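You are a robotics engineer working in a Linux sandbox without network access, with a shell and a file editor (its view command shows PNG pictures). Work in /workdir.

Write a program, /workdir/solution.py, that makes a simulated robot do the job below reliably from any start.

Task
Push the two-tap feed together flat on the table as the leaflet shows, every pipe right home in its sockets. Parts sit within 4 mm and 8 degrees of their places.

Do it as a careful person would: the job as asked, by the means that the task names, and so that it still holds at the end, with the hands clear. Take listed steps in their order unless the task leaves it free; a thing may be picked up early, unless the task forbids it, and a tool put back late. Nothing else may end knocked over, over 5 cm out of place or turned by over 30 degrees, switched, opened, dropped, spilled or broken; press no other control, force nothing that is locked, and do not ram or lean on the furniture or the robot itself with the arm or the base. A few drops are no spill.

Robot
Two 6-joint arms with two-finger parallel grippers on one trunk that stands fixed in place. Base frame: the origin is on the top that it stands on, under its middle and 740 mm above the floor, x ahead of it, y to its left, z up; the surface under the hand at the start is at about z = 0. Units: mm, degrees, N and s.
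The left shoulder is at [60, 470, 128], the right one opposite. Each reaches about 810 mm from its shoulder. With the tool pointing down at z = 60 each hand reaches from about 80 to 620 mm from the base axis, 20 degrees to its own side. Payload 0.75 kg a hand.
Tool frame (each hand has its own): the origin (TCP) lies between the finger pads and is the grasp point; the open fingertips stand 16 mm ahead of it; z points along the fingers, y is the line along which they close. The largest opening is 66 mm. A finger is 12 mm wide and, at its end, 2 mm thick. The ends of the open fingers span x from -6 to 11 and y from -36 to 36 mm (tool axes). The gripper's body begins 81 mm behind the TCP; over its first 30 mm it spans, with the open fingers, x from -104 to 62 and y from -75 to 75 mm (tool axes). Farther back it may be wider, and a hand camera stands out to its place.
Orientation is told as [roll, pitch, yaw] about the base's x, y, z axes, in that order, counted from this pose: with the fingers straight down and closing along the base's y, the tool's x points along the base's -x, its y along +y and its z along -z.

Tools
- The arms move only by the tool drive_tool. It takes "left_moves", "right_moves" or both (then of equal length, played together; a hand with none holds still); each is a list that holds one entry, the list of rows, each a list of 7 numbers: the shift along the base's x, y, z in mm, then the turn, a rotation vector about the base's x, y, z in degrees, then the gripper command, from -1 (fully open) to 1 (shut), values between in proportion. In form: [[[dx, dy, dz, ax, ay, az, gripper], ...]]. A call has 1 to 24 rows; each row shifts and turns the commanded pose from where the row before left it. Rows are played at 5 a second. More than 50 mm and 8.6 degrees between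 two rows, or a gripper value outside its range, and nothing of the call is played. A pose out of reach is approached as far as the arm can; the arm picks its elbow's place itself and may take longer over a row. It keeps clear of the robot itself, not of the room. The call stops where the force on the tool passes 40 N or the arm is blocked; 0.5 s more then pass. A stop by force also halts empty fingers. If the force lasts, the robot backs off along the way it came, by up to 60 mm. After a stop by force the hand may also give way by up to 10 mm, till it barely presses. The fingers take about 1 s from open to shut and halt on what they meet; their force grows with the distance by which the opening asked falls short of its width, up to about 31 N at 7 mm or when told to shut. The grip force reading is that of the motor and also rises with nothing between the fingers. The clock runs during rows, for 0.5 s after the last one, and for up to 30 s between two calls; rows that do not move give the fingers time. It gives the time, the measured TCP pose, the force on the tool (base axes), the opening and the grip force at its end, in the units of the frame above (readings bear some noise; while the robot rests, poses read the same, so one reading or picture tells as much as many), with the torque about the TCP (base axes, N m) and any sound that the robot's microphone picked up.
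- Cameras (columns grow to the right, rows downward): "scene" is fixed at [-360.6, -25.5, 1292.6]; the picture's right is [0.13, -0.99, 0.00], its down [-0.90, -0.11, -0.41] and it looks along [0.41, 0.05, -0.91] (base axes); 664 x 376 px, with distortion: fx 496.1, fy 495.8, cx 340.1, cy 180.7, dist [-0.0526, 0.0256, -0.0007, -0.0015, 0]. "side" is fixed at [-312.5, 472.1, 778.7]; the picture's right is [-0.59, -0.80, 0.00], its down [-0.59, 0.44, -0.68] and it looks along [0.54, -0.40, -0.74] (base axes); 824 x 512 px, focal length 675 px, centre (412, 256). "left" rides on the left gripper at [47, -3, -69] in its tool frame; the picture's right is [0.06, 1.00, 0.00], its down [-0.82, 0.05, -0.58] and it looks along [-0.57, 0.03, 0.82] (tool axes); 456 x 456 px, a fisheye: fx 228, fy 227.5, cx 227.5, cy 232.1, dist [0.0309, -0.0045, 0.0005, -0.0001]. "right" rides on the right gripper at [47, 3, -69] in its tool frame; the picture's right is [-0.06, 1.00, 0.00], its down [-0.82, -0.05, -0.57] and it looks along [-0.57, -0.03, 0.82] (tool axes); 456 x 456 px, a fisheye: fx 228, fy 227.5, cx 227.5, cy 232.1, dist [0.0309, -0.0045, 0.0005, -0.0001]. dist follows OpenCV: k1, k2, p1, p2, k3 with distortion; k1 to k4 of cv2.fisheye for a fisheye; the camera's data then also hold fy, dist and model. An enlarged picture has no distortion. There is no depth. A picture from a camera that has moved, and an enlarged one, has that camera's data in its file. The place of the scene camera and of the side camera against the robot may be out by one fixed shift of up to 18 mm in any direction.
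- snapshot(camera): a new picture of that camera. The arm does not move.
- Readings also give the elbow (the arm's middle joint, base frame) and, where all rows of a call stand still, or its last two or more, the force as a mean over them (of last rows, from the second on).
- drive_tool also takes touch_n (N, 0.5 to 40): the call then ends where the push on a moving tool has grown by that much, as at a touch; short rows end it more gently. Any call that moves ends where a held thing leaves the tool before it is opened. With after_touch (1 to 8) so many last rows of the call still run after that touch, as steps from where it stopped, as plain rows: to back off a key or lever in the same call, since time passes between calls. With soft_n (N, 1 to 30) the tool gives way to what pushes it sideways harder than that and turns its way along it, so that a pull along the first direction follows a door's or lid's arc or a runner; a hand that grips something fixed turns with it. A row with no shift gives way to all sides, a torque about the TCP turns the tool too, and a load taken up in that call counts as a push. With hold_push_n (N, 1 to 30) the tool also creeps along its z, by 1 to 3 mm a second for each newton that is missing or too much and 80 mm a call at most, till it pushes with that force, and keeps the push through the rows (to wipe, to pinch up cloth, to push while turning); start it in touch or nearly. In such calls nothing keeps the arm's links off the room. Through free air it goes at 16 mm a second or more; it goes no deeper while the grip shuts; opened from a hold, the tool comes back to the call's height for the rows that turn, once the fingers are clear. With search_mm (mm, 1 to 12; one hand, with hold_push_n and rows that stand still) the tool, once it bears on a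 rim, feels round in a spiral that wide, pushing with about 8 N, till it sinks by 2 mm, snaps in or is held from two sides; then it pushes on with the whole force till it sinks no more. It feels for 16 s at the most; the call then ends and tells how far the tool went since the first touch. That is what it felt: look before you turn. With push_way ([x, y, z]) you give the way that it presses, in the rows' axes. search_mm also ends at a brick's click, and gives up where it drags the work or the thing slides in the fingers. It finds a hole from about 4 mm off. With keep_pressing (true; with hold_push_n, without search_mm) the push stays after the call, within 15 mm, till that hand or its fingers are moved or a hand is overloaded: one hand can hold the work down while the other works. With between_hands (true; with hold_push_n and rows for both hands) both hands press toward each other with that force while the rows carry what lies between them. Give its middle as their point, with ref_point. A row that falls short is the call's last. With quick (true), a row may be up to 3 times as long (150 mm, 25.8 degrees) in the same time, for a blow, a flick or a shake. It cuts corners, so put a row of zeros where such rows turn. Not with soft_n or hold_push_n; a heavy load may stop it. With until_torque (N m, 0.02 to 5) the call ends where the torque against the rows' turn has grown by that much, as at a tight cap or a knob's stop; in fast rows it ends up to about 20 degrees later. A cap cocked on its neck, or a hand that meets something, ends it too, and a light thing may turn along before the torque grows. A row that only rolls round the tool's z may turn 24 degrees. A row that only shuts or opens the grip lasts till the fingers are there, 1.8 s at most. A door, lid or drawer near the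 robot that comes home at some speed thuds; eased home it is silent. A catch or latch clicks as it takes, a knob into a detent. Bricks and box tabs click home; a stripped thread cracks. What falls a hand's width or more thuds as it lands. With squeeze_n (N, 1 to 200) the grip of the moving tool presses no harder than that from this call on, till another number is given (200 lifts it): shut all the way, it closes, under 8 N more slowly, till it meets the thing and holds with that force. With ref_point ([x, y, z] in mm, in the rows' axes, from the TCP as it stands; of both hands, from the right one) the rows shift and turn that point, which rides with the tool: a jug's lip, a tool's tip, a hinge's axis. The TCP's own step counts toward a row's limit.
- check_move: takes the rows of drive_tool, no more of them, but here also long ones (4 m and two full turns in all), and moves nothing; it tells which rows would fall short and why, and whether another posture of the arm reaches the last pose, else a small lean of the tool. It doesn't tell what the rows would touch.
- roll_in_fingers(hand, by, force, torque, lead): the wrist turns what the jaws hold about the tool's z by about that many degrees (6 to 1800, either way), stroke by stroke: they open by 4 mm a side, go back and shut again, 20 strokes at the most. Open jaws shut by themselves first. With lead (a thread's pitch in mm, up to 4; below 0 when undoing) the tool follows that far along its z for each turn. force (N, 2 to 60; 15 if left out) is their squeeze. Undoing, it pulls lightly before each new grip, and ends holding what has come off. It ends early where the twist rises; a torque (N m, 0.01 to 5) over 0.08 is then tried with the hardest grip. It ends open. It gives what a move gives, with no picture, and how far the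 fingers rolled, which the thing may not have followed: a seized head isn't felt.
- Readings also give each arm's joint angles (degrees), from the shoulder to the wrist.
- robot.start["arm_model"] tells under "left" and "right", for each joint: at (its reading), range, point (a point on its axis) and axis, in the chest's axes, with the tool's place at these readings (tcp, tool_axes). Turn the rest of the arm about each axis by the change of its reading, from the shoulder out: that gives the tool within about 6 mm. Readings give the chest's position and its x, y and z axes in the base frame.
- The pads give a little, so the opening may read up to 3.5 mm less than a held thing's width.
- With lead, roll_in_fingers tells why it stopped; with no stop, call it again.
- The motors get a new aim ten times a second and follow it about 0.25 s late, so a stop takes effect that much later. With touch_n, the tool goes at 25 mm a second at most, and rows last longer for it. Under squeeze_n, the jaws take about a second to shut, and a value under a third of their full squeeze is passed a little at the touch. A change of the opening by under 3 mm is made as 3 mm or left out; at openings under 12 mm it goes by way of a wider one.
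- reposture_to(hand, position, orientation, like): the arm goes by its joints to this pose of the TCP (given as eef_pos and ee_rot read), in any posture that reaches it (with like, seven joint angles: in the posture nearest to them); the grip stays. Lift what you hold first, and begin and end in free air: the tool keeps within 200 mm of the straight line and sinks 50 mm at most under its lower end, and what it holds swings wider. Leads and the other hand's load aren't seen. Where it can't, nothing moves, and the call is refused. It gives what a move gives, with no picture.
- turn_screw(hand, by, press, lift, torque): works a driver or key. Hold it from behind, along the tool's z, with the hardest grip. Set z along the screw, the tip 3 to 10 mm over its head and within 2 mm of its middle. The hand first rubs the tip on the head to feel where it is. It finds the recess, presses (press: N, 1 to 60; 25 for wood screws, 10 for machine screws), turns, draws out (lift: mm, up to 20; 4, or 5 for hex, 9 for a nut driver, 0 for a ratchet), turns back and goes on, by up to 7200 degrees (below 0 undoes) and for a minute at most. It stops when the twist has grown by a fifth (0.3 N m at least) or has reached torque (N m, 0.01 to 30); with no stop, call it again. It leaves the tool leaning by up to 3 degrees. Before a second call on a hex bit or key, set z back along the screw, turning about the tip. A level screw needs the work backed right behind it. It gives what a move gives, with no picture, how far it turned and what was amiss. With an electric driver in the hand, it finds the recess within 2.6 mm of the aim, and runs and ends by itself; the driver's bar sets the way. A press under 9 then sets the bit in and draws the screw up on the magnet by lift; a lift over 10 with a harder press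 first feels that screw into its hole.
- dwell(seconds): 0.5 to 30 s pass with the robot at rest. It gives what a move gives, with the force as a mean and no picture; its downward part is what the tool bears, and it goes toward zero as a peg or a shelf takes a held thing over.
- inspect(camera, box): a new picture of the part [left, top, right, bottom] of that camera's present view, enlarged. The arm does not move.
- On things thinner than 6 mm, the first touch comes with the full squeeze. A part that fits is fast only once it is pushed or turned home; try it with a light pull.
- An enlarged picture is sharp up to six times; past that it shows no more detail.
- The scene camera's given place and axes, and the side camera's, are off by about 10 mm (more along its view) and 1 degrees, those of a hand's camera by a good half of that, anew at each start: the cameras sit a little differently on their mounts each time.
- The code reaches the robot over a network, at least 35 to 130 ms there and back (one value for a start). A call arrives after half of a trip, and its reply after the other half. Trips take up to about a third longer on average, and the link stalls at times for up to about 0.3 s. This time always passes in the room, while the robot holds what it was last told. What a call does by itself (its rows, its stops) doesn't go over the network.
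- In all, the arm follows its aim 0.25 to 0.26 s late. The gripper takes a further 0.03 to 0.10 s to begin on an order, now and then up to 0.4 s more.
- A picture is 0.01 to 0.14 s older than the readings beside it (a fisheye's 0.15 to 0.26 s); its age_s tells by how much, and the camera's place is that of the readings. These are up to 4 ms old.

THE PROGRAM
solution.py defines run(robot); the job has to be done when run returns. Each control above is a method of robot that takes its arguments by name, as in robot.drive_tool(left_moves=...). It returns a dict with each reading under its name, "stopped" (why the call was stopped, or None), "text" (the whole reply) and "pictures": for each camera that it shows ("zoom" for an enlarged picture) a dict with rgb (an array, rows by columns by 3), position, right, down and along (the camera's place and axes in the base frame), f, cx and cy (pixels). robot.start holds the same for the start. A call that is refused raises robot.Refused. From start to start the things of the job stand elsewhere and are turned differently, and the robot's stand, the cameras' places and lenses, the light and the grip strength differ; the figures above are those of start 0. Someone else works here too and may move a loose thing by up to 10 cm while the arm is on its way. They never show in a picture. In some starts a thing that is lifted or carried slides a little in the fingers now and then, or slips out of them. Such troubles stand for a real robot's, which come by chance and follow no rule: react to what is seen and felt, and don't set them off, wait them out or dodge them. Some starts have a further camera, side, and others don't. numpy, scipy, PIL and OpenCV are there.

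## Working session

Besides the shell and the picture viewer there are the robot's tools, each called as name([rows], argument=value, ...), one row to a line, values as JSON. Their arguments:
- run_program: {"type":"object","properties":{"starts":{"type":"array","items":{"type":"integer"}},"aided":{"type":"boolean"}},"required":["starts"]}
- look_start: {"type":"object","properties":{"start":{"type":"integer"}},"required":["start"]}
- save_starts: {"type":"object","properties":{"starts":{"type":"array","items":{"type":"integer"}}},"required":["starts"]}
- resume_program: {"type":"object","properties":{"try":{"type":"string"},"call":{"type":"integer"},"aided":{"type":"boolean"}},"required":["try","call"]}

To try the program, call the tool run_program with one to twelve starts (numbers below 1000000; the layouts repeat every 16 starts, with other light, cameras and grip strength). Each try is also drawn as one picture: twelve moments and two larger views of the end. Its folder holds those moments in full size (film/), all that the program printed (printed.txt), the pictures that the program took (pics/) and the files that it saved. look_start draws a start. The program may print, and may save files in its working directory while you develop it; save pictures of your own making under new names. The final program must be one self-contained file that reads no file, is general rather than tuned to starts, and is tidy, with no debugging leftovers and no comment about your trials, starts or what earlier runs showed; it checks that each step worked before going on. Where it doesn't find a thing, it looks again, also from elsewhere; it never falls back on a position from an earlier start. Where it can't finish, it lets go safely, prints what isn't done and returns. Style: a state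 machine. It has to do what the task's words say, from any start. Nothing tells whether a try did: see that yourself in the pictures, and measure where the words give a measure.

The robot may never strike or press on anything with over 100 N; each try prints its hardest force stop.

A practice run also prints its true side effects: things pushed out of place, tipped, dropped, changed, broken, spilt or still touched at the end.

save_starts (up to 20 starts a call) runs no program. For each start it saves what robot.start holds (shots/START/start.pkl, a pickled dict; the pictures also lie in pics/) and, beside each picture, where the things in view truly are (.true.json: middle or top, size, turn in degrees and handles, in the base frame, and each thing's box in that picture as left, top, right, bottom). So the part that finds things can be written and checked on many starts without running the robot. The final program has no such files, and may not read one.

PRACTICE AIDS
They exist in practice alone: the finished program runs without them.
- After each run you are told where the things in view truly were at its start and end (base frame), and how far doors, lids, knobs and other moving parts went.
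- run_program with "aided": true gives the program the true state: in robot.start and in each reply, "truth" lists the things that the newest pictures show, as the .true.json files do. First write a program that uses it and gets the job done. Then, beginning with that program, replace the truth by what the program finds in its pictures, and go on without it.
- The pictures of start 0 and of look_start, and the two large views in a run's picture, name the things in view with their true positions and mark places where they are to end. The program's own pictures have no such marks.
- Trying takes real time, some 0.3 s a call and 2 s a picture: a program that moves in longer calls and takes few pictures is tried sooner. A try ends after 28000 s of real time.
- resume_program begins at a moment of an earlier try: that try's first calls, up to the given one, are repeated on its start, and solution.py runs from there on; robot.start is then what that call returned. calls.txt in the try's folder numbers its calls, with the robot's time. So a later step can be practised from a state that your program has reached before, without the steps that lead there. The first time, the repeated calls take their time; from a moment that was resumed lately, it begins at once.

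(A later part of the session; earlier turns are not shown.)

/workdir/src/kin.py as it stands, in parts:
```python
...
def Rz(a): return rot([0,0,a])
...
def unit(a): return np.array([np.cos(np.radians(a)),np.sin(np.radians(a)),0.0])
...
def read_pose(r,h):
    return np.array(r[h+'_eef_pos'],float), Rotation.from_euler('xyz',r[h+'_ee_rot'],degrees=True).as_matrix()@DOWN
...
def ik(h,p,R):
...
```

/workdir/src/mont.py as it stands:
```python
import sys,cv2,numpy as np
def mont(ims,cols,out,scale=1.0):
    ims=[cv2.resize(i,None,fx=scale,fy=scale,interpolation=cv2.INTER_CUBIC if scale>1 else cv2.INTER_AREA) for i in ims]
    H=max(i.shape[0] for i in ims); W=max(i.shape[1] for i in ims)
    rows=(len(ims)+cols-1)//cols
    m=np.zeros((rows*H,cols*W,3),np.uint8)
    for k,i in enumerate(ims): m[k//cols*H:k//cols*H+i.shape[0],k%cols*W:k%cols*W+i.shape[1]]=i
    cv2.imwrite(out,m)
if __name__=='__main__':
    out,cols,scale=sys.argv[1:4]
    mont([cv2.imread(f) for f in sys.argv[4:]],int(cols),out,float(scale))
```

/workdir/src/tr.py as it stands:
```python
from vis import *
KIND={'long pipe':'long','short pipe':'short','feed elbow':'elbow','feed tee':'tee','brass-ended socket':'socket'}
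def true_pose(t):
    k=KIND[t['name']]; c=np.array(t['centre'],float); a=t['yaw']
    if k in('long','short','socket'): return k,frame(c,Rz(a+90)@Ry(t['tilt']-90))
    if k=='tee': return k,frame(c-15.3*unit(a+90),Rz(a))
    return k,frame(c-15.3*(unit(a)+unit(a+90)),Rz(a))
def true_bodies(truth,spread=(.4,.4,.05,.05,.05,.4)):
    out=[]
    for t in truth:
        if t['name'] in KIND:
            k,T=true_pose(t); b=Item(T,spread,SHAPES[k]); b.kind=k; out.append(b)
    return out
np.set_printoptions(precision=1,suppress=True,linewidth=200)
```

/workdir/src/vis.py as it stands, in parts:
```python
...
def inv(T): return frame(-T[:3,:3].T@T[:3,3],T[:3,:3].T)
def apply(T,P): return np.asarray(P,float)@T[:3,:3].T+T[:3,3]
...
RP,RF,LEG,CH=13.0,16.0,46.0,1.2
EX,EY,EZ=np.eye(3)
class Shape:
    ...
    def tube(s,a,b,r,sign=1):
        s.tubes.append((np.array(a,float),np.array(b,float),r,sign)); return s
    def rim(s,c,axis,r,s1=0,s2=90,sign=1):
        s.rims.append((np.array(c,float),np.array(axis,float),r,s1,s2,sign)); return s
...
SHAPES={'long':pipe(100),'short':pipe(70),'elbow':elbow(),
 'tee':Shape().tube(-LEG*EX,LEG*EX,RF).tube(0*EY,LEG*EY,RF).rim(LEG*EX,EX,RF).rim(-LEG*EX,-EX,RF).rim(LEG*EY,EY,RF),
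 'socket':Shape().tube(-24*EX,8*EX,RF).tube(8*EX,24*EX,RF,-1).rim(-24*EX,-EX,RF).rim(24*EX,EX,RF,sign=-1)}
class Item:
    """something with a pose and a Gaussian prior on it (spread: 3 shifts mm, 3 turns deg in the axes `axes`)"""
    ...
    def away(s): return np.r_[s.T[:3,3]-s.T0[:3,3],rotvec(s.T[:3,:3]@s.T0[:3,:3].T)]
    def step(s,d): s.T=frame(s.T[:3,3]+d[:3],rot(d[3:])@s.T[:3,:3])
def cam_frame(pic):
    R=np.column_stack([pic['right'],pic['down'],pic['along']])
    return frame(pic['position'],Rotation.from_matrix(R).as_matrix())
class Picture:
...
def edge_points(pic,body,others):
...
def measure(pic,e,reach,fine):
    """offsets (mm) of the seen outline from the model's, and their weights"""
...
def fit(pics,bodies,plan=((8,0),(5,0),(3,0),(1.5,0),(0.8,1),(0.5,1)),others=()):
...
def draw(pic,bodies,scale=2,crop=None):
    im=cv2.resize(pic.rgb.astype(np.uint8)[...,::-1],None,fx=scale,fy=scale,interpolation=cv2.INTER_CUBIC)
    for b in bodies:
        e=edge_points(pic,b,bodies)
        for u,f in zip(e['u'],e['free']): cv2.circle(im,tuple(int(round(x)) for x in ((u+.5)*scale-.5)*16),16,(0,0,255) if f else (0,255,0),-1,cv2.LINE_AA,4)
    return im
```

```bash
cd /workdir; cat > tmp/dims.py <<'E'
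import pickle,sys
sys.path.insert(0,'src')
from tr import *
from mont import *
np.set_printoptions(precision=2)
L=pickle.load(open('runs/011_start15/log.pkl','rb'))
truth=L[20]['truth']; ims=[]
for i0 in (22,30):
    es=L[i0:i0+6]; eye=Item(cam_frame(es[0]['pic']),(8,8,8,1,1,1))
    B=true_bodies(L[i0-2]['truth'],(.5,.5,.05,.02,.02,.5))
    pics=[Picture(e['pic'],eye) for e in es]
    fit(pics,B,((20,0),(12,0),(8,0),(5,0),(3,0),(1.5,0),(.8,1),(.5,1),(.4,1),(.3,1)))
    print('eye',eye.away())
    for b in B:
        rs=[];rr=[]
        for p in pics:
            e=edge_points(p,b,B)
            if len(e['P'])<20: continue
            d,w=measure(p,e,.6,1); N=e['N']@b.T[:3,:3]; P=apply(inv(b.T),e['P'])
            ax=np.abs(N[:,0]); 
            side=(ax<.01)&(w>.5); end=(ax>.6)&(w>.5)
            if b.kind in('tee','elbow'):
                s2=(np.abs(N[:,1])<.01)&(w>.5); e2=(N[:,1]>.6)&(P[:,1]>40)&(w>.5); end&=np.abs(P[:,0])>40
                bend=(P[:,0]<14)&(P[:,1]<14)&(N[:,0]<-.3)&(N[:,1]<-.3)
                print(b.kind,'side',np.median(d[side]).round(2),'side2',np.median(d[s2]).round(2),'end',np.median(d[end]).round(2),'end2',np.median(d[e2]).round(2),'bend',np.median(d[bend]).round(2) if bend.any() else '',b.away())
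            else:
                print(b.kind,'side',[np.median(d[side&(N[:,1]*s>0)]).round(2) for s in(1,-1)],'end',[np.median(d[end&(N[:,0]*s>0)]).round(2) for s in (1,-1)],b.away())
    if i0==22:
        ims=[draw(p,B,2)[212:812,474:1174] for p in pics]
mont(ims,3,'tmp/a.png',0.9)
E
python3 tmp/dims.py 2>/dev/null; python3 -c "
import json
for t in json.load(open('/workdir/shots/15/pics/000_scene.true.json')): print(t)" | head -8
```

```text
eye [ 2.05  1.58  5.98  0.15 -0.06  0.68]
tee side -0.04 side2 -0.06 end -0.09 end2 0.36 bend -0.04 [ 0.33 -0.11  0.   -0.    0.   -0.06]
long side [np.float64(-0.15), np.float64(-0.04)] end [np.float64(nan), np.float64(-0.01)] [ 0.18 -0.09  0.   -0.   -0.    0.4 ]
long side [np.float64(-0.16), np.float64(-0.07)] end [np.float64(0.1), np.float64(0.1)] [ 0.18 -0.09  0.   -0.   -0.    0.4 ]
elbow side -0.06 side2 -0.06 end 0.47 end2 0.73 bend 0.01 [-0.25  0.08 -0.   -0.    0.    0.06]
socket side [np.float64(-0.05), np.float64(-0.01)] end [np.float64(-0.4), np.float64(-0.02)] [-0.16 -0.4  -0.    0.    0.   -0.07]
socket side [np.float64(-0.0), np.float64(-0.02)] end [np.float64(nan), np.float64(0.0)] [-0.16 -0.4  -0.    0.    0.   -0.07]
elbow side 0.15 side2 -0.06 end -0.15 end2 0.43 bend -0.12 [-0.07  0.28  0.    0.    0.    0.06]
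short side [np.float64(0.34), np.float64(-0.19)] end [np.float64(-0.03), np.float64(nan)] [-0.04  0.24  0.    0.    0.   -0.05]
short side [np.float64(0.3), np.float64(0.04)] end [np.float64(-0.02), np.float64(-0.02)] [-0.04  0.24  0.    0.    0.   -0.05]
eye [-1.47 11.84  5.64 -0.04  0.57 -0.59]
tee side -0.05 side2 -0.1 end -0.08 end2 -0.07 bend -0.49 [ 0.25 -0.08  0.    0.   -0.   -0.09]
long side [np.float64(-0.01), np.float64(-0.43)] end [np.float64(0.02), np.float64(0.16)] [ 0.22 -0.04  0.    0.    0.    0.41]
elbow side -0.03 side2 0.03 end 0.04 end2 0.33 bend -0.08 [-0.29 -0.03 -0.   -0.   -0.    0.19]
short side [np.float64(0.01), np.float64(nan)] end [np.float64(-0.03), np.float64(nan)] [-0.08  0.17 -0.    0.    0.    0.02]
socket side [np.float64(-0.05), np.float64(-0.05)] end [np.float64(-0.56), np.float64(-0.01)] [-0.06 -0.02 -0.    0.    0.    0.03]
elbow side -0.01 side2 -0.03 end 0.02 end2 0.17 bend 0.1 [-0.01 -0.04  0.   -0.    0.   -0.4 ]
elbow side -0.11 side2 nan end 0.04 end2 nan bend  [-0.01 -0.04  0.   -0.    0.   -0.4 ]
short side [np.float64(nan), np.float64(nan)] end [np.float64(-0.05), np.float64(nan)] [-0.04  0.01 -0.    0.    0.   -0.  ]
short side [np.float64(-0.27), np.float64(0.36)] end [np.float64(0.04), np.float64(-0.05)] [-0.04  0.01 -0.    0.    0.   -0.  ]
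time_s
things
```

View /workdir/tmp/a.png

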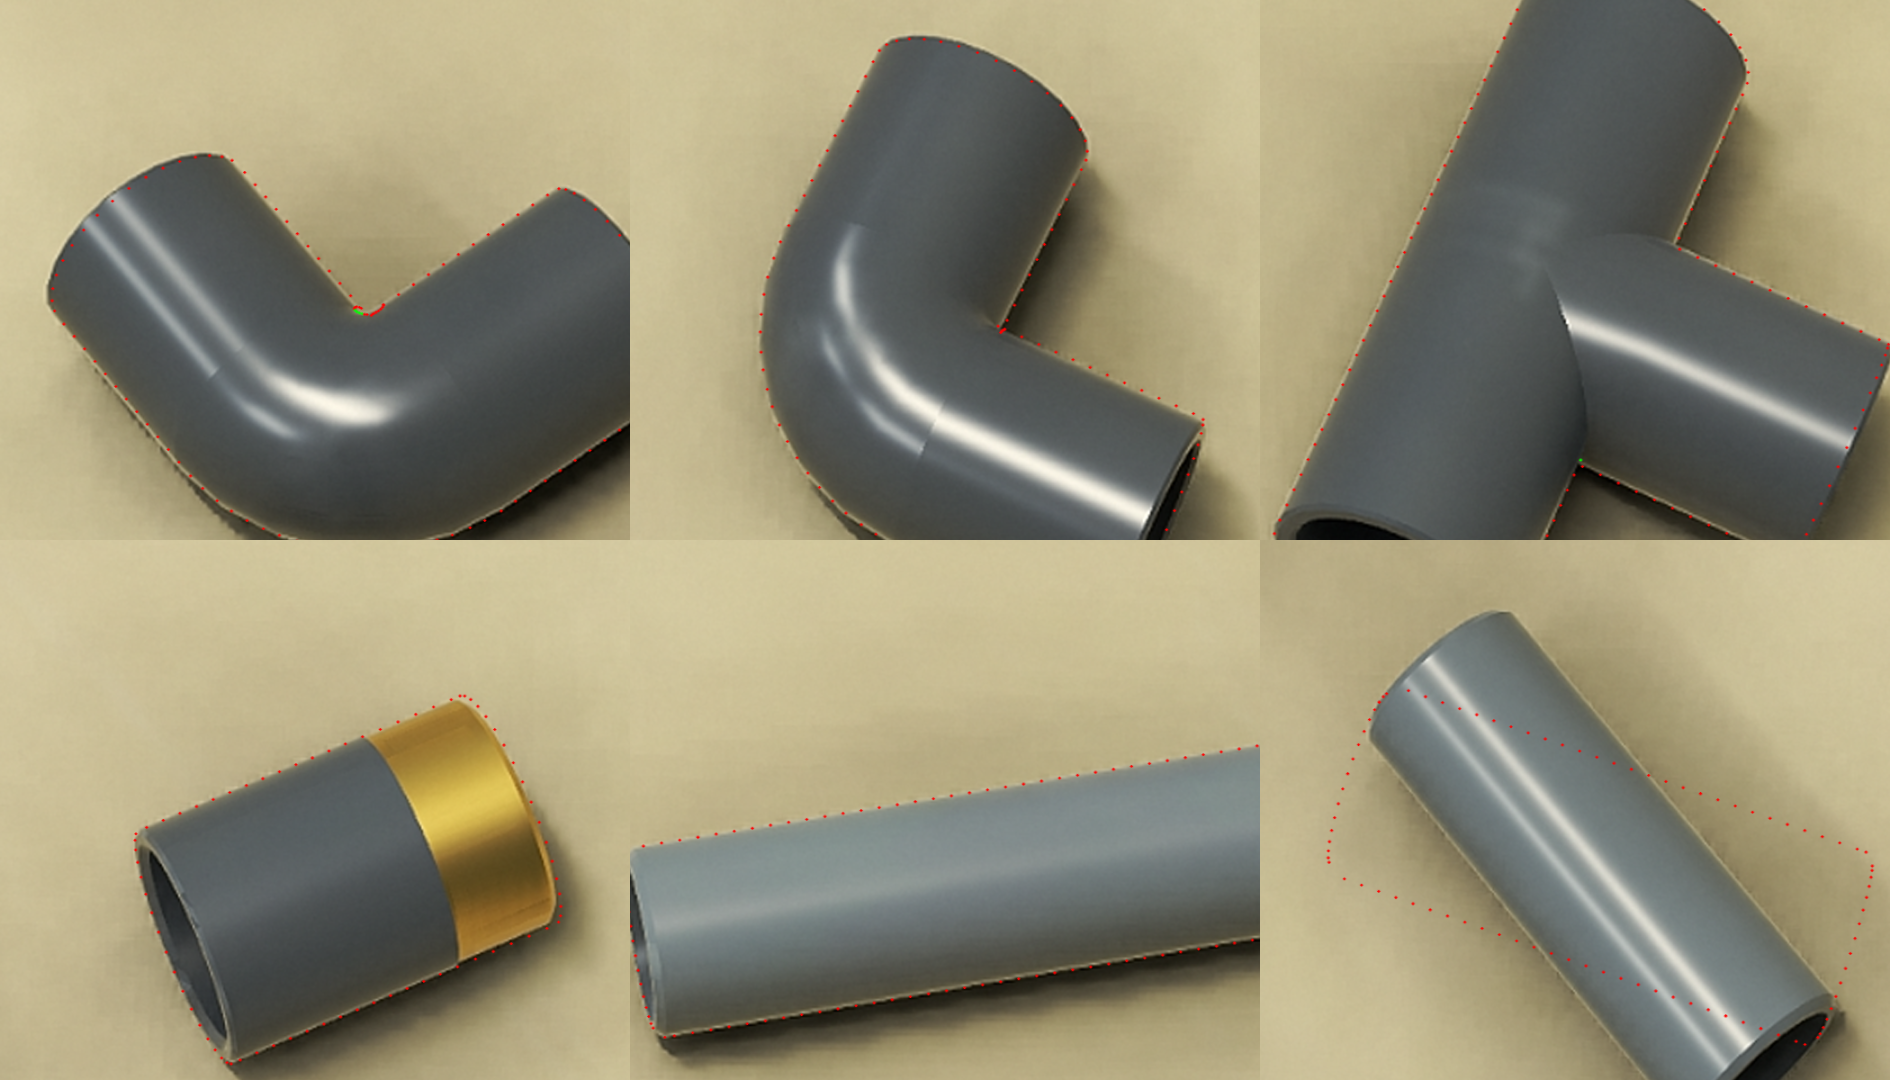

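```bash
cd /workdir; cat > tmp/dims.py <<'E'
import pickle,sys
sys.path.insert(0,'src')
from tr import *
import vis
from mont import *
np.set_printoptions(precision=2)
def elbow(bend,LEG):
    s=Shape().tube(bend*EX,LEG*EX,RF).tube(bend*EY,LEG*EY,RF).rim(LEG*EX,EX,RF).rim(LEG*EY,EY,RF)
    for a in np.arange(184.5,270,9):
        q=bend*(EX+EY+unit(a)); t=unit(a+90)*2.6
        s.tube(q-t,q+t,RF)
    return s
SHAPES['elbow']=elbow(16.5,47)
SHAPES['tee']=Shape().tube(-46*EX,46*EX,RF).tube(0*EY,47*EY,RF).rim(46*EX,EX,RF).rim(-46*EX,-EX,RF).rim(47*EY,EY,RF)
SHAPES['socket']=Shape().tube(-24*EX,9*EX,RF).tube(9*EX,23*EX,RF,-1).rim(-24*EX,-EX,RF).rim(23*EX,EX,RF,0,45,sign=-1).rim(24*EX,EX,RF-1,45,90,sign=-1)
L=pickle.load(open('runs/011_start15/log.pkl','rb'))
print([t for t in L[20]['truth'] if 'short' in t['name']][-1])
ims=[]
for i0 in (22,30):
    es=L[i0:i0+6]; eye=Item(cam_frame(es[0]['pic']),(8,8,8,1,1,1))
    B=true_bodies(L[i0-2]['truth'],(1,1,.05,.02,.02,1))
    for b in B:
        if b.kind=='short' and b.T[0,3]<50: b.prior[5,5]=1e-3; b.T[:3,:3]=Rz(-34)@b.T[:3,:3]
    pics=[Picture(e['pic'],eye) for e in es]
    fit(pics,B,((20,0),(12,0),(8,0),(5,0),(3,0),(1.5,0),(.8,1),(.5,1),(.4,1),(.3,1)))
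    print('eye',eye.away())
    for b in B:
        for p in pics:
            e=edge_points(p,b,B)
            if len(e['P'])<60: continue
            d,w=measure(p,e,.6,1); N=e['N']@b.T[:3,:3]; P=apply(inv(b.T),e['P'])
            ax=np.abs(N[:,0]); 
            side=(ax<.01)&(w>.5); end=(ax>.6)&(w>.5)
            if b.kind in('tee','elbow'):
                s2=(np.abs(N[:,1])<.01)&(w>.5); e2=(N[:,1]>.6)&(P[:,1]>40)&(w>.5); end&=np.abs(P[:,0])>40
                bend=(P[:,0]<14)&(P[:,1]<14)&(N[:,0]<-.3)&(N[:,1]<-.3)
                print(b.kind,'side',np.median(d[side]).round(2),'side2',np.median(d[s2]).round(2),'end',np.median(d[end]).round(2),'end2',np.median(d[e2]).round(2),'bend',np.median(d[bend]).round(2) if bend.any() else '',b.away())
            else:
                print(b.kind,'side',np.array([np.median(d[side&(N[:,1]*s>0)]) for s in(1,-1)]),'end',np.array([np.median(d[end&(N[:,0]*s>0)]) for s in (1,-1)]),b.away())
    if i0==22:
        ims=[draw(p,B,4) for p in pics]
        ims=[ims[1][1100:1900,1700:2500],ims[2][1200:2000,850:1650],ims[3][700:1500,1200:2200],ims[5][1200:2000,1600:2400]]
mont(ims,2,'tmp/a.png',0.8)
E
python3 tmp/dims.py 2>/dev/null
```

```text
{'name': 'short pipe', 'centre': [6.0, -171.0, 13.0], 'size': [26.0, 26.0, 70.0], 'yaw': -146.0, 'tilt': 90, 'foot_top_z': [0.0, 26.0]}
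eye [ 0.77  1.35  8.53  0.13 -0.09  0.64]
tee side -0.01 side2 -0.0 end -0.04 end2 -0.12 bend 0.04 [ 1.11 -0.38  0.    0.    0.   -0.14]
long side [-0.09 -0.06] end [0.39 0.06] [ 0.64  0.32  0.   -0.   -0.    0.49]
elbow side -0.02 side2 -0.04 end 0.02 end2 0.01 bend -0.08 [-0.52  0.47  0.   -0.    0.    0.05]
socket side [0.   0.03] end [-0.03 -0.02] [-0.24 -0.68 -0.   -0.   -0.   -0.15]
elbow side -0.03 side2 -0.04 end -0.18 end2 -0.06 bend -0.18 [-0.15  0.32 -0.    0.    0.   -0.23]
short side [-0.06 -0.08] end [0.02 0.11] [ -0.86  -0.08  -0.    -0.    -0.   -30.45]
eye [-1.64  7.28 12.72  0.31  0.59 -0.62]
tee side -0.0 side2 -0.16 end -0.01 end2 -0.11 bend -0.12 [ 0.62  0.18 -0.    0.   -0.   -0.19]
long side [-0.02 -0.29] end [0.06 0.04] [ 0.82  0.33  0.   -0.   -0.    0.42]
elbow side 0.05 side2 -0.04 end -0.19 end2 -0.01 bend 0.06 [-0.38  0.18 -0.    0.    0.    0.  ]
socket side [-0.    0.01] end [-0.05 -0.03] [-0.39 -0.38  0.   -0.   -0.    0.17]
elbow side -0.02 side2 -0.07 end -0.01 end2 -0.21 bend -0.05 [-0.24  0.29 -0.    0.   -0.   -0.37]
short side [-0.01 -0.31] end [-0.    0.21] [ -0.57  -0.56   0.     0.     0.   -30.42]
```

View /workdir/tmp/a.png

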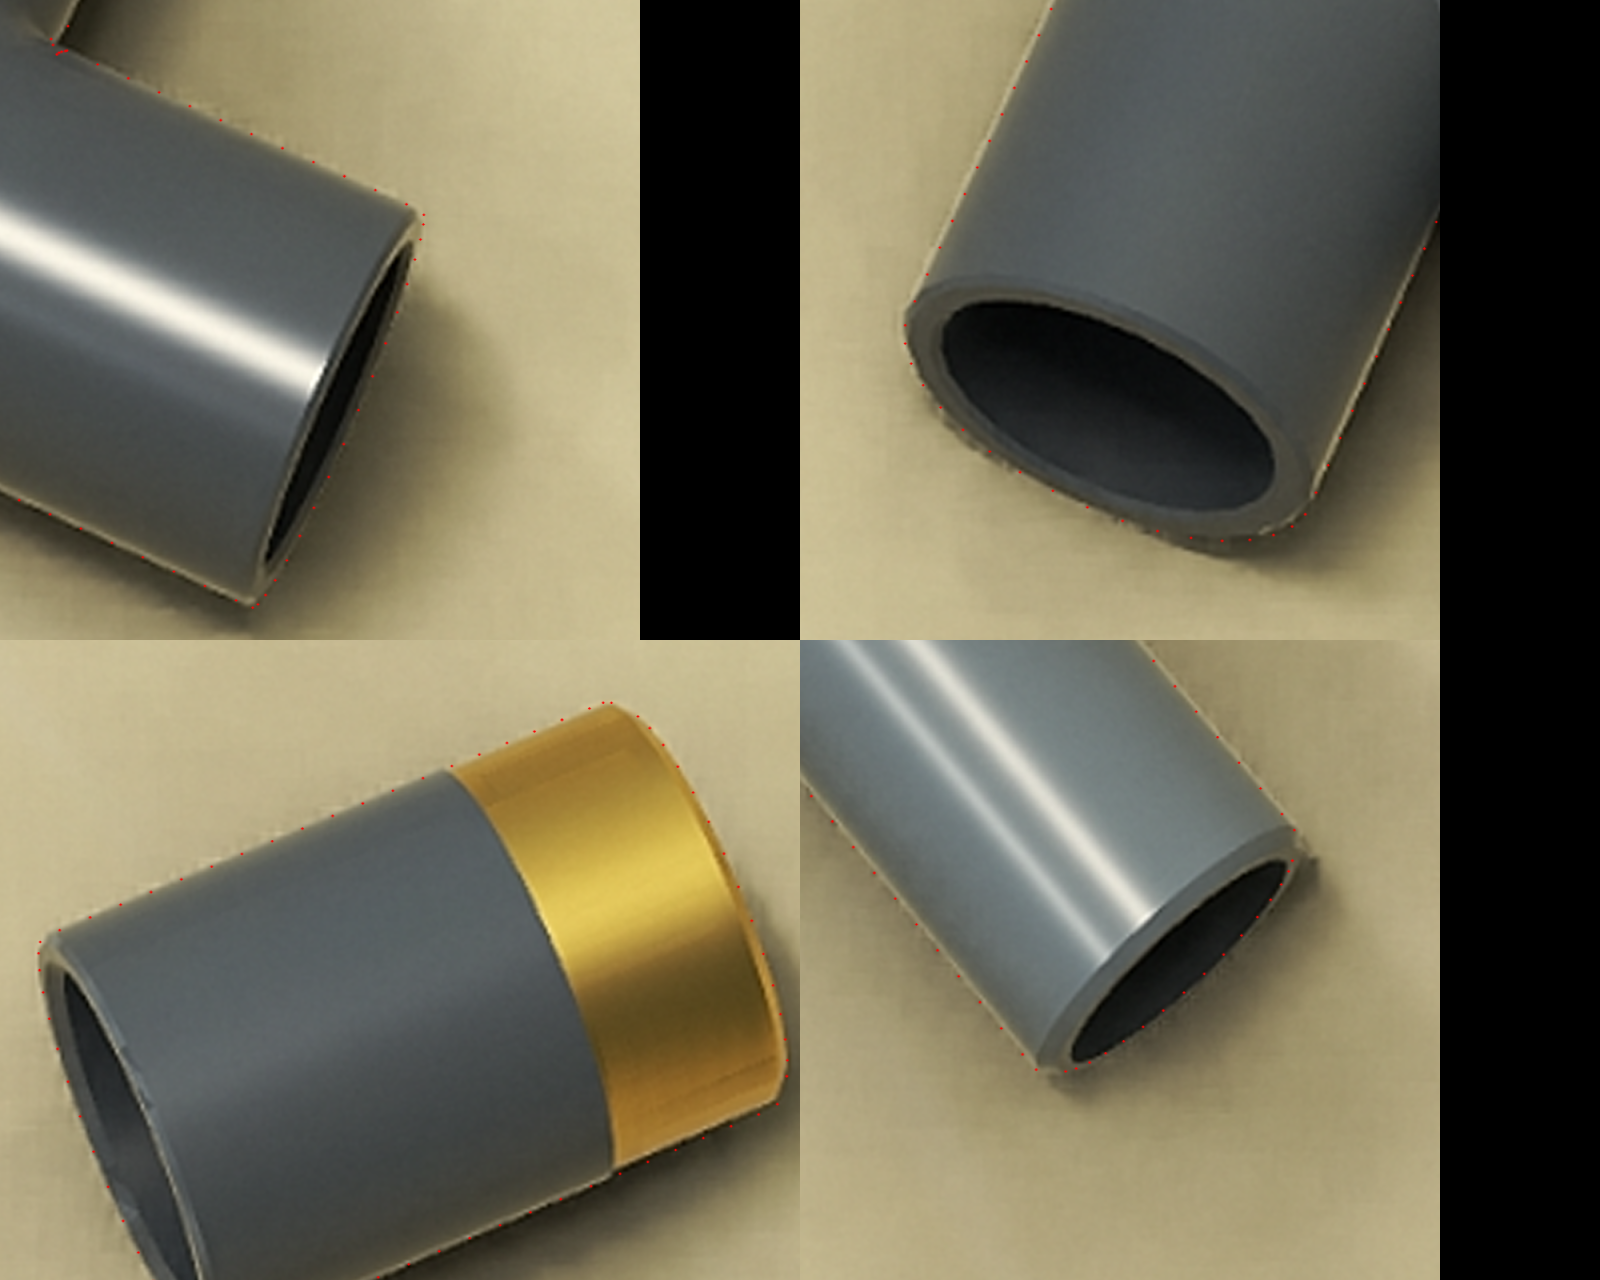

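```bash
cd /workdir
python3 - <<'E'
import pickle,sys
sys.path.insert(0,'src')
from mont import *
L=pickle.load(open('runs/011_start15/log.pkl','rb'))
ims=[]
for i in (0,2,3,5):
    im=L[i]['pic']['rgb'][...,::-1].astype(np.float32)/255
    im=(im**0.55*255).astype(np.uint8)
    im=cv2.resize(im,None,fx=2,fy=2,interpolation=cv2.INTER_CUBIC)
    for k in range(0,456,50):
        cv2.line(im,(2*k,0),(2*k,8),(0,255,255));cv2.line(im,(0,2*k),(8,2*k),(0,255,255))
    ims.append(im[:640])
mont(ims,2,'tmp/a.png',1)
E
```

```text
(no output)
```

View /workdir/tmp/a.png

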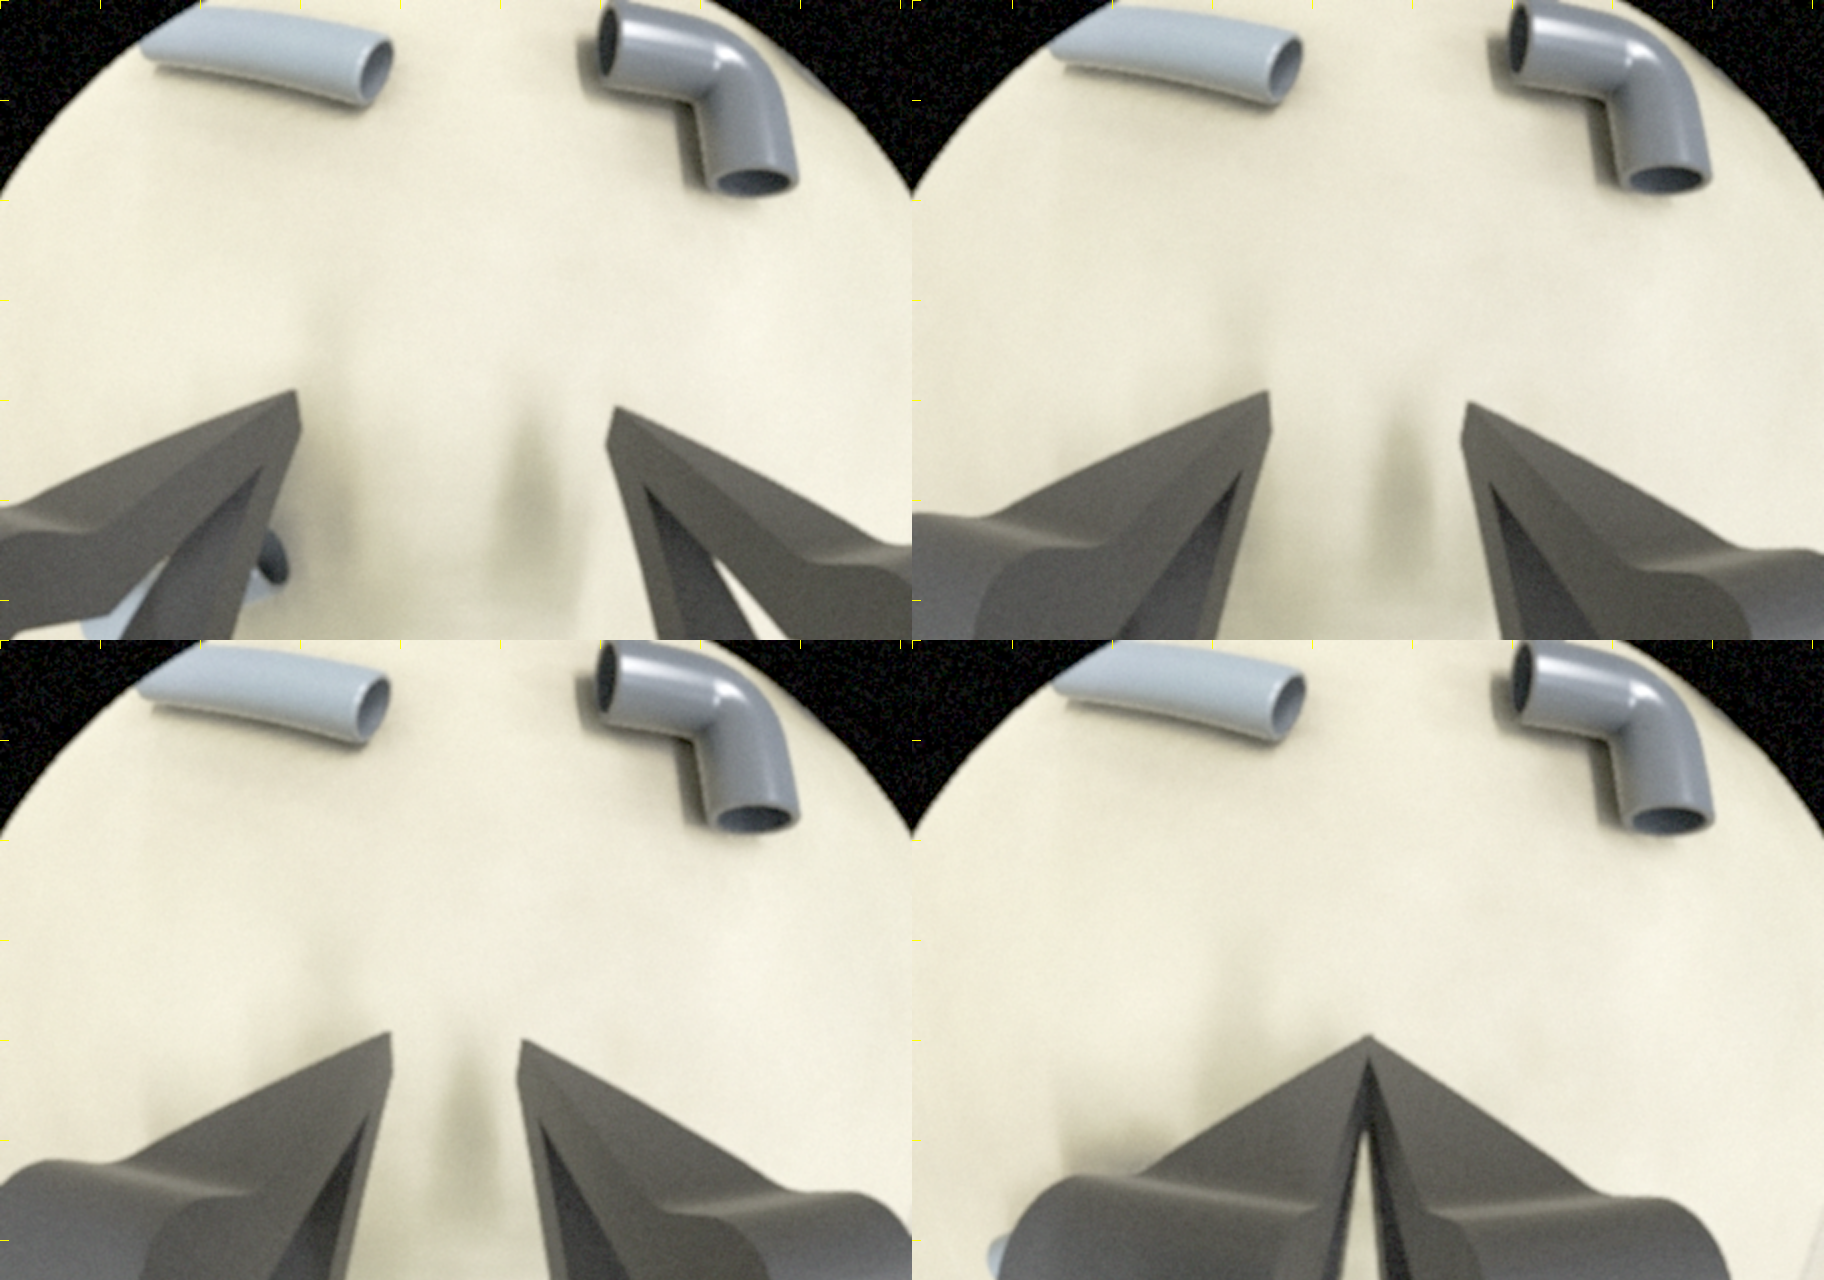

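```bash
mkdir -p /workdir/parts; cd /workdir; cat > parts/10_geometry.py <<'E'
import itertools

import cv2
import numpy as np
from scipy.ndimage import gaussian_filter1d

# ---------------------------------------------------------------- geometry (mm, degrees)

EX, EY, EZ = np.eye(3)


def rot(vector):
    return cv2.Rodrigues(np.radians(np.asarray(vector, float)))[0]


def rotvec(R):
    return np.degrees(cv2.Rodrigues(np.ascontiguousarray(R))[0].ravel())


def frame(position=(0, 0, 0), R=np.eye(3)):
    T = np.eye(4)
    T[:3, :3], T[:3, 3] = R, position
    return T


def flat(x, y, z, yaw):
    return frame((x, y, z), rot(yaw * EZ))


def inverse(T):
    return frame(-T[:3, :3].T @ T[:3, 3], T[:3, :3].T)


def apply(T, points):
    return np.asarray(points, float) @ T[:3, :3].T + T[:3, 3]


def shifted(T, by):
    return frame(T[:3, 3] + by, T[:3, :3])


def stepped(T, step):
    """T after a shift and a turn about its own origin, both along the base's axes."""
    return frame(T[:3, 3] + step[:3], rot(step[3:]) @ T[:3, :3])


def difference(A, B):
    """The step that takes frame B to frame A."""
    return np.r_[A[:3, 3] - B[:3, 3], rotvec(A[:3, :3] @ B[:3, :3].T)]


def length(v):
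    return np.sqrt(np.sum(np.square(v), axis=-1))


def unit(v):
    return v / np.maximum(length(v), 1e-9)[..., None]


def heading(v):
    return float(np.degrees(np.arctan2(v[1], v[0])))


def toward(angle):
    return rot(angle * EZ)[:, 0]


def wrap(angle, period=360):
    return (angle + period / 2) % period - period / 2


def gaps(balls, others):
    """Surface distances between two sets of balls, each row x, y, z, radius."""
    return length(balls[:, None, :3] - others[:, :3]) - balls[:, 3:] - others[:, 3]


def placed(T, balls):
    return np.c_[apply(T, balls[:, :3]), balls[:, 3]]


E
cat > parts/20_kinematics.py <<'E'
# ---------------------------------------------------------------- kinematics and the robot's bulk

UPPER_ARM, FOREARM, HAND = np.array([59.55, 0, 300]), 300.0, 200.0
FLANGE_TO_TOOL = np.array([[0, 0, 1.0], [0, 1, 0], [-1, 0, 0]])
JOINT_RANGE = np.array([[-170, 170], [-95, 66], [12, 165], [-120, 120], [9, 120], [-169, 169]])
FULL_OPENING = 66.0
FINGER_BALLS = np.array([[0, 1, 11, 5], [0, 2, 3, 7], [0, 3, -8, 10], [0, 5, -22, 14],
                         [0, 8, -40, 19], [0, 14, -60, 24]], float)
PALM_BALLS = np.array([[x, y, -93, 17] for x in (-9, 9) for y in (-62, -40, -14, 14, 40, 62)]
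                      + [[53, 0, -76, 13], [36, 0, -92, 13], [-45, 0, -115, 20], [-82, 0, -104, 30],
                         [0, 0, -130, 34], [0, 0, -165, 34], [0, 0, -200, 40]], float)


def shoulder(side):
    return np.array([60, 470 * side, 128.0])


def tool_axes(facing, lean):
    """The camera's side of the hand looks toward `facing`; the fingers point that way by `lean`."""
    return rot(facing * EZ) @ rot(-lean * EY) @ np.diag([1.0, -1, -1])


def forward(side, q):
    """The tool's frame and the elbow at the joint angles q."""
    waist = rot(-side * q[0] * EZ)
    elbow = shoulder(side) + waist @ rot(q[1] * EY) @ UPPER_ARM
    forearm = waist @ rot((q[1] + q[2] - 90) * EY)
    flange = forearm @ rot(-side * q[3] * EX) @ rot(q[4] * EY) @ rot(-side * q[5] * EX)
    return frame(elbow + FOREARM * forearm[:, 0] + HAND * flange[:, 0], flange @ FLANGE_TO_TOOL), elbow


def joints_for(side, T):
    """Joint angles that put the tool at T, or as near to it as the arm stretches."""
    wrist = T[:3, 3] - HAND * T[:3, 2] - shoulder(side)
    out, span, upper = length(wrist[:2]), length(wrist), length(UPPER_ARM)
    cosine = np.clip((upper ** 2 + span ** 2 - FOREARM ** 2) / (2 * upper * span), -1, 1)
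    rise = np.arctan2(wrist[2], out) + np.arccos(cosine)
    second = 90 - np.degrees(rise + np.arctan2(UPPER_ARM[0], UPPER_ARM[2]))
    pitch = -heading((out - upper * np.cos(rise), wrist[2] - upper * np.sin(rise)))
    M = (rot(heading(wrist) * EZ) @ rot(pitch * EY)).T @ T[:3, :3] @ FLANGE_TO_TOOL.T
    return np.array([-side * heading(wrist), second, pitch - second + 90,
                     -side * heading((-M[2, 0], M[1, 0])),
                     np.degrees(np.arccos(np.clip(M[0, 0], -1, 1))),
                     -side * heading((M[0, 2], M[0, 1]))])


def within_range(q):
    return bool(np.all((q > JOINT_RANGE[:, 0]) & (q < JOINT_RANGE[:, 1])))


def arm_balls(T, elbow, opening):
    """Balls that cover fingers, hand and forearm, in that order."""
    finger = FINGER_BALLS + [0, opening / 2, 0, 0]
    hand = placed(T, np.vstack([finger, finger * [1, -1, 1, 1], PALM_BALLS]))
    forearm = np.linspace(hand[-1, :3], elbow, 7)[1:]
    return np.vstack([hand, np.c_[forearm, np.full(6, 45.0)]])


E
cat > src/rec.py <<'E'
"""dev harness: records every call"""
import pickle,time,numpy as np,cv2
class Recorder:
    def __init__(s,robot,keep=True):
        s._r=robot; s.start=robot.start; s.Refused=robot.Refused; s.log=[]; s.truth=robot.start.get('truth'); s.keep=keep
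    def __getattr__(s,name):
        f=getattr(s._r,name)
        def call(**kw):
            r=f(**kw)
            if r.get('truth') is not None and r.get('pictures'): s.truth=r['truth']
            c={k:v for k,v in r.items() if k!='pictures'}
            c['pictures']={k:dict(p,rgb=cv2.imencode('.png',np.ascontiguousarray(p['rgb']))[1]) for k,p in (r.get('pictures') or {}).items()} if s.keep else {}
            s.log.append((name,kw,c)); return r
        return call
    def save(s,name='rec.pkl'): pickle.dump((s.start,s.log),open(name,'wb'))
def load(path):
    start,log=pickle.load(open(path,'rb'))
    for n,kw,r in log:
        for p in r['pictures'].values(): p['rgb']=cv2.imdecode(p['rgb'],1)
    return start,log
E
cat > solution.py <<'E'
import sys; sys.path.insert(0,'/workdir/src')
for f in ('10_geometry','20_kinematics'): exec(open(f'/workdir/parts/{f}.py').read())
import rec,kin
def run(robot):
    robot=rec.Recorder(robot)
    S={'left':1,'right':-1}
    cmd={h:joints_for(S[h],frame(*kin.read_pose(robot.start,h))) for h in S}
    def go(t):
        n=2
        while True:
            rows={}
            for h in t:
                Ts=[forward(S[h],q)[0] for q in np.linspace(cmd[h],joints_for(S[h],t[h]),n+1)]
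                rows[h]=np.array([difference(b,a) for a,b in zip(Ts,Ts[1:])])
            if all(length(r[:,:3]).max()<40 and length(r[:,3:]).max()<8 for r in rows.values()): break
            n+=1
        rows={h:np.c_[np.vstack([r,np.zeros((2,6))]),-np.ones(n+2)] for h,r in rows.items()}
        for i in range(0,n+2,24):
            r=robot.drive_tool(**{h+'_moves':[rows[h][i:i+24].tolist()] for h in t})
            if r['stopped']: print(r['stopped'])
        for h in t: cmd[h]=joints_for(S[h],t[h]); assert within_range(cmd[h]),(h,cmd[h])
    def P(x,y,z,f,l): return {h:frame((x,y*S[h],z),tool_axes(f*S[h],l)) for h in S}
    views=[(230,200,215,180,20),(200,260,190,100,25),(230,200,190,0,25),(230,120,180,-50,25),(200,120,170,-130,25),(170,230,170,-150,25)]
    for v in views:
        go(P(*v))
        for h in S: robot.snapshot(camera=h)
    if MORE:
        for v in [(200,200,100,-150,0),(150,130,80,-110,25),(150,130,80,-150,0),(200,130,80,150,0),(120,200,80,90,0),(120,200,80,0,25),(250,250,80,0,0),(270,140,80,20,0),(270,140,80,90,0),(200,140,80,180,25)]:
            go(P(*v))
            for h in S: robot.snapshot(camera=h)
    robot.save()
MORE=True
E
python3 - <<'E'
import sys; sys.path.insert(0,'/workdir/src')
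for f in ('10_geometry','20_kinematics'): exec(open(f'/workdir/parts/{f}.py').read())
import kin
np.set_printoptions(precision=1,suppress=True)
for v in [(230,200,215,180,20),(200,260,190,100,25),(230,200,190,0,25),(230,120,180,-50,25),(200,120,170,-130,25),(170,230,170,-150,25),(200,200,100,-150,0),(150,130,80,-110,25),(150,130,80,-150,0),(200,130,80,150,0),(120,200,80,90,0),(120,200,80,0,25),(250,250,80,0,0),(270,140,80,20,0),(270,140,80,90,0),(200,140,80,180,25)]:
    x,y,z,f,l=v
    T=frame((x,y,z),tool_axes(f,l)); q=joints_for(1,T); print(v,q,within_range(q),np.abs(q-kin.ik('left',T[:3,3],T[:3,:3])).max().round(3),np.abs(forward(1,q)[0]-T).max().round(4),np.abs(joints_for(-1,frame((x,-y,z),tool_axes(-f,l)))-q).max().round(3))
E
```

```text
(230, 200, 215, 180, 20) [48.6  0.3 94.4 15.  98.5 49.1] True 0.0 0.0 0.0
(200, 260, 190, 100, 25) [ 62.2  -4.2 105.7  -7.6 102.2 -17.9] True 0.0 0.0 0.0
(230, 200, 190, 0, 25) [  72.4  -13.1  115.2  -25.1   71.7 -100.9] True 0.0 0.0 0.0
(230, 120, 180, -50, 25) [  67.9   -8.1  112.    -9.4   52.5 -157.9] True 0.0 0.0 0.0
(200, 120, 170, -130, 25) [ 55.7  -0.8 105.8  25.7  69.8  97.8] True 0.0 0.0 0.0
(170, 230, 170, -150, 25) [ 47.2 -14.8 120.7  24.7  80.9  71.8] True 0.0 0.0 0.0
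(200, 200, 100, -150, 0) [ 62.6  -4.7 120.8  -0.   63.9  92.6] True 0.0 0.0 0.0
(150, 130, 80, -110, 25) [ 65.5  -3.8 128.4  27.2  40.4 116.9] True 0.0 0.0 0.0
(150, 130, 80, -150, 0) [ 75.2   5.3 112.8  -0.   61.9 105.2] True 0.0 0.0 0.0
(200, 130, 80, 150, 0) [ 67.6   8.  109.1  -0.   62.9  37.6] True 0.0 0.0 0.0
(120, 200, 80, 90, 0) [ 77.5  -7.7 128.4  -0.   59.3 -12.5] True 0.0 0.0 0.0
(120, 200, 80, 0, 25) [ 95.2  -6.5 131.4 -28.8  60.9 -69.3] True 0.0 0.0 0.0
(250, 250, 80, 0, 0) [  49.2   -5.2  125.7   -0.    59.5 -130.8] True 0.0 0.0 0.0
(270, 140, 80, 20, 0) [  57.5   12.   103.6   -0.    64.5 -102.5] True 0.0 0.0 0.0
(270, 140, 80, 90, 0) [ 57.5  12.  103.6  -0.   64.5 -32.5] True 0.0 0.0 0.0
(200, 140, 80, 180, 25) [ 55.8  14.9 103.2  21.   77.4  48.3] True 0.0 0.0 0.0
```

run_program(starts=[0,5,11,4], aided=true)

```text
start 0: the program ran to its end; ended at 49 s after 49 calls; force stops 0; side effects: none; picture: runs/013_start0/film.png
truly, at the start (base frame, mm): feed tee middle [64.0, 223.0, 16.0], turned -48.0 degrees; long pipe middle [350.0, 149.0, 13.0], turned -107.0 degrees; feed elbow middle [363.0, 329.0, 16.0], turned -63.0 degrees; short pipe middle [262.0, -229.0, 13.0], turned -74.0 degrees; brass-ended socket middle [248.0, -142.0, 16.0], turned -98.0 degrees; long pipe middle [233.0, 259.0, 13.0], turned -115.0 degrees; feed elbow middle [299.0, 60.0, 16.0], turned 11.0 degrees; short pipe middle [363.0, -237.0, 13.0], turned -126.0 degrees; brass-ended socket middle [107.0, -290.0, 16.0], turned -109.0 degrees; short pipe middle [164.0, -86.0, 13.0], turned -172.0 degrees; folding rule middle [538.0, 420.0, 17.0], turned -78.0 degrees; two-tap feed leaflet middle [535.0, 70.0, 133.0], turned -91.0 degrees
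truly, at the end (base frame, mm): feed tee middle [64.0, 223.0, 16.0], turned -48.0 degrees; long pipe middle [350.0, 149.0, 13.0], turned -107.0 degrees; feed elbow middle [363.0, 329.0, 16.0], turned -63.0 degrees; short pipe middle [262.0, -229.0, 13.0], turned -74.0 degrees; brass-ended socket middle [248.0, -142.0, 16.0], turned -98.0 degrees; long pipe middle [233.0, 259.0, 13.0], turned -115.0 degrees; feed elbow middle [299.0, 60.0, 16.0], turned 11.0 degrees; short pipe middle [363.0, -237.0, 13.0], turned -126.0 degrees; brass-ended socket middle [107.0, -290.0, 16.0], turned -109.0 degrees; short pipe middle [164.0, -86.0, 13.0], turned -172.0 degrees; two-tap feed leaflet middle [535.0, 70.0, 133.0], turned -91.0 degrees; folding rule middle [538.0, 420.0, 17.0], turned -78.0 degrees

start 5: the program ran to its end; ended at 51 s after 49 calls; force stops 0; side effects: none; picture: runs/013_start5/film.png
truly, at the start (base frame, mm): feed tee middle [280.0, -262.0, 16.0], turned -104.0 degrees; long pipe middle [115.0, -279.0, 13.0], turned 83.0 degrees; feed elbow middle [231.0, -140.0, 16.0], turned -119.0 degrees; short pipe middle [167.0, 46.0, 13.0], turned 122.0 degrees; brass-ended socket middle [160.0, 117.0, 16.0], turned 86.0 degrees; long pipe middle [-8.0, -291.0, 13.0], turned 91.0 degrees; feed elbow middle [80.0, -195.0, 16.0], turned 146.0 degrees; short pipe middle [-39.0, 224.0, 13.0], turned 100.0 degrees; brass-ended socket middle [180.0, 225.0, 16.0], turned 121.0 degrees; short pipe middle [306.0, 141.0, 13.0], turned 23.0 degrees
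truly, at the end (base frame, mm): feed tee middle [280.0, -262.0, 16.0], turned -104.0 degrees; long pipe middle [115.0, -279.0, 13.0], turned 83.0 degrees; feed elbow middle [231.0, -140.0, 16.0], turned -119.0 degrees; short pipe middle [167.0, 46.0, 13.0], turned 122.0 degrees; brass-ended socket middle [160.0, 117.0, 16.0], turned 86.0 degrees; long pipe middle [-8.0, -291.0, 13.0], turned 91.0 degrees; feed elbow middle [80.0, -195.0, 16.0], turned 146.0 degrees; short pipe middle [-39.0, 224.0, 13.0], turned 100.0 degrees; brass-ended socket middle [180.0, 225.0, 16.0], turned 121.0 degrees; short pipe middle [306.0, 141.0, 13.0], turned 23.0 degrees; two-tap feed leaflet middle [-173.0, -37.0, 133.0], turned 90.0 degrees

start 11: the program ran to its end; ended at 50 s after 49 calls; force stops 0; side effects: none; picture: runs/013_start11/film.png
truly, at the start (base frame, mm): feed tee middle [258.0, -97.0, 16.0], turned -165.0 degrees; long pipe middle [304.0, 65.0, 13.0], turned -70.0 degrees; feed elbow middle [118.0, 185.0, 16.0], turned 72.0 degrees; short pipe middle [335.0, -179.0, 13.0], turned -73.0 degrees; brass-ended socket middle [217.0, -184.0, 16.0], turned -106.0 degrees; long pipe middle [227.0, 133.0, 13.0], turned -87.0 degrees; feed elbow middle [151.0, 54.0, 16.0], turned -168.0 degrees; short pipe middle [241.0, -361.0, 13.0], turned -77.0 degrees; brass-ended socket middle [85.0, -228.0, 16.0], turned -98.0 degrees; short pipe middle [4.0, -121.0, 13.0], turned 178.0 degrees; two-tap feed leaflet middle [514.0, -25.0, 133.0], turned -84.0 degrees; duct tape middle [538.0, -550.0, 24.0], turned -90.0 degrees
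truly, at the end (base frame, mm): feed tee middle [258.0, -97.0, 16.0], turned -165.0 degrees; long pipe middle [304.0, 65.0, 13.0], turned -70.0 degrees; feed elbow middle [118.0, 185.0, 16.0], turned 72.0 degrees; short pipe middle [335.0, -179.0, 13.0], turned -73.0 degrees; brass-ended socket middle [217.0, -184.0, 16.0], turned -106.0 degrees; long pipe middle [227.0, 133.0, 13.0], turned -87.0 degrees; feed elbow middle [151.0, 54.0, 16.0], turned -168.0 degrees; short pipe middle [241.0, -361.0, 13.0], turned -77.0 degrees; brass-ended socket middle [85.0, -228.0, 16.0], turned -98.0 degrees; short pipe middle [4.0, -121.0, 13.0], turned 178.0 degrees; two-tap feed leaflet middle [514.0, -25.0, 133.0], turned -84.0 degrees; folding rule middle [538.0, 420.0, 17.0], turned -78.0 degrees

start 4: the program ran to its end; ended at 51 s after 49 calls; force stops 0; side effects: none; picture: runs/013_start4/film.png
truly, at the start (base frame, mm): feed tee middle [184.0, -274.0, 16.0], turned 163.0 degrees; long pipe middle [-12.0, -131.0, 13.0], turned 107.0 degrees; feed elbow middle [105.0, 89.0, 16.0], turned -17.0 degrees; short pipe middle [31.0, 183.0, 13.0], turned 115.0 degrees; brass-ended socket middle [169.0, 171.0, 16.0], turned 89.0 degrees; long pipe middle [42.0, -214.0, 13.0], turned 118.0 degrees; feed elbow middle [149.0, -24.0, 16.0], turned 145.0 degrees; short pipe middle [-122.0, 256.0, 13.0], turned 62.0 degrees; brass-ended socket middle [133.0, 260.0, 16.0], turned 89.0 degrees; short pipe middle [266.0, 192.0, 13.0], turned 54.0 degrees
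truly, at the end (base frame, mm): feed tee middle [184.0, -274.0, 16.0], turned 163.0 degrees; long pipe middle [-12.0, -131.0, 13.0], turned 107.0 degrees; feed elbow middle [105.0, 89.0, 16.0], turned -17.0 degrees; short pipe middle [31.0, 183.0, 13.0], turned 115.0 degrees; brass-ended socket middle [169.0, 171.0, 16.0], turned 89.0 degrees; long pipe middle [42.0, -214.0, 13.0], turned 118.0 degrees; feed elbow middle [149.0, -24.0, 16.0], turned 145.0 degrees; short pipe middle [-122.0, 256.0, 13.0], turned 62.0 degrees; brass-ended socket middle [133.0, 260.0, 16.0], turned 89.0 degrees; short pipe middle [266.0, 192.0, 13.0], turned 54.0 degrees; two-tap feed leaflet middle [-187.0, -51.0, 133.0], turned 91.0 degrees
```

```bash
cd /workdir; python3 - <<'E'
import sys; sys.path.insert(0,'src')
import rec
from mont import *
ims=[]
for s in (11,4):
    st,log=rec.load(f'runs/013_start{s}/rec.pkl')
    P=[r['pictures'][kw['camera']]['rgb'][...,::-1].copy() for n,kw,r in log if n=='snapshot']
    ims+=P[0:12:2]+P[1:12:2]
mont(ims,6,'tmp/a.png',0.7)
E
```

```text
(no output)
```

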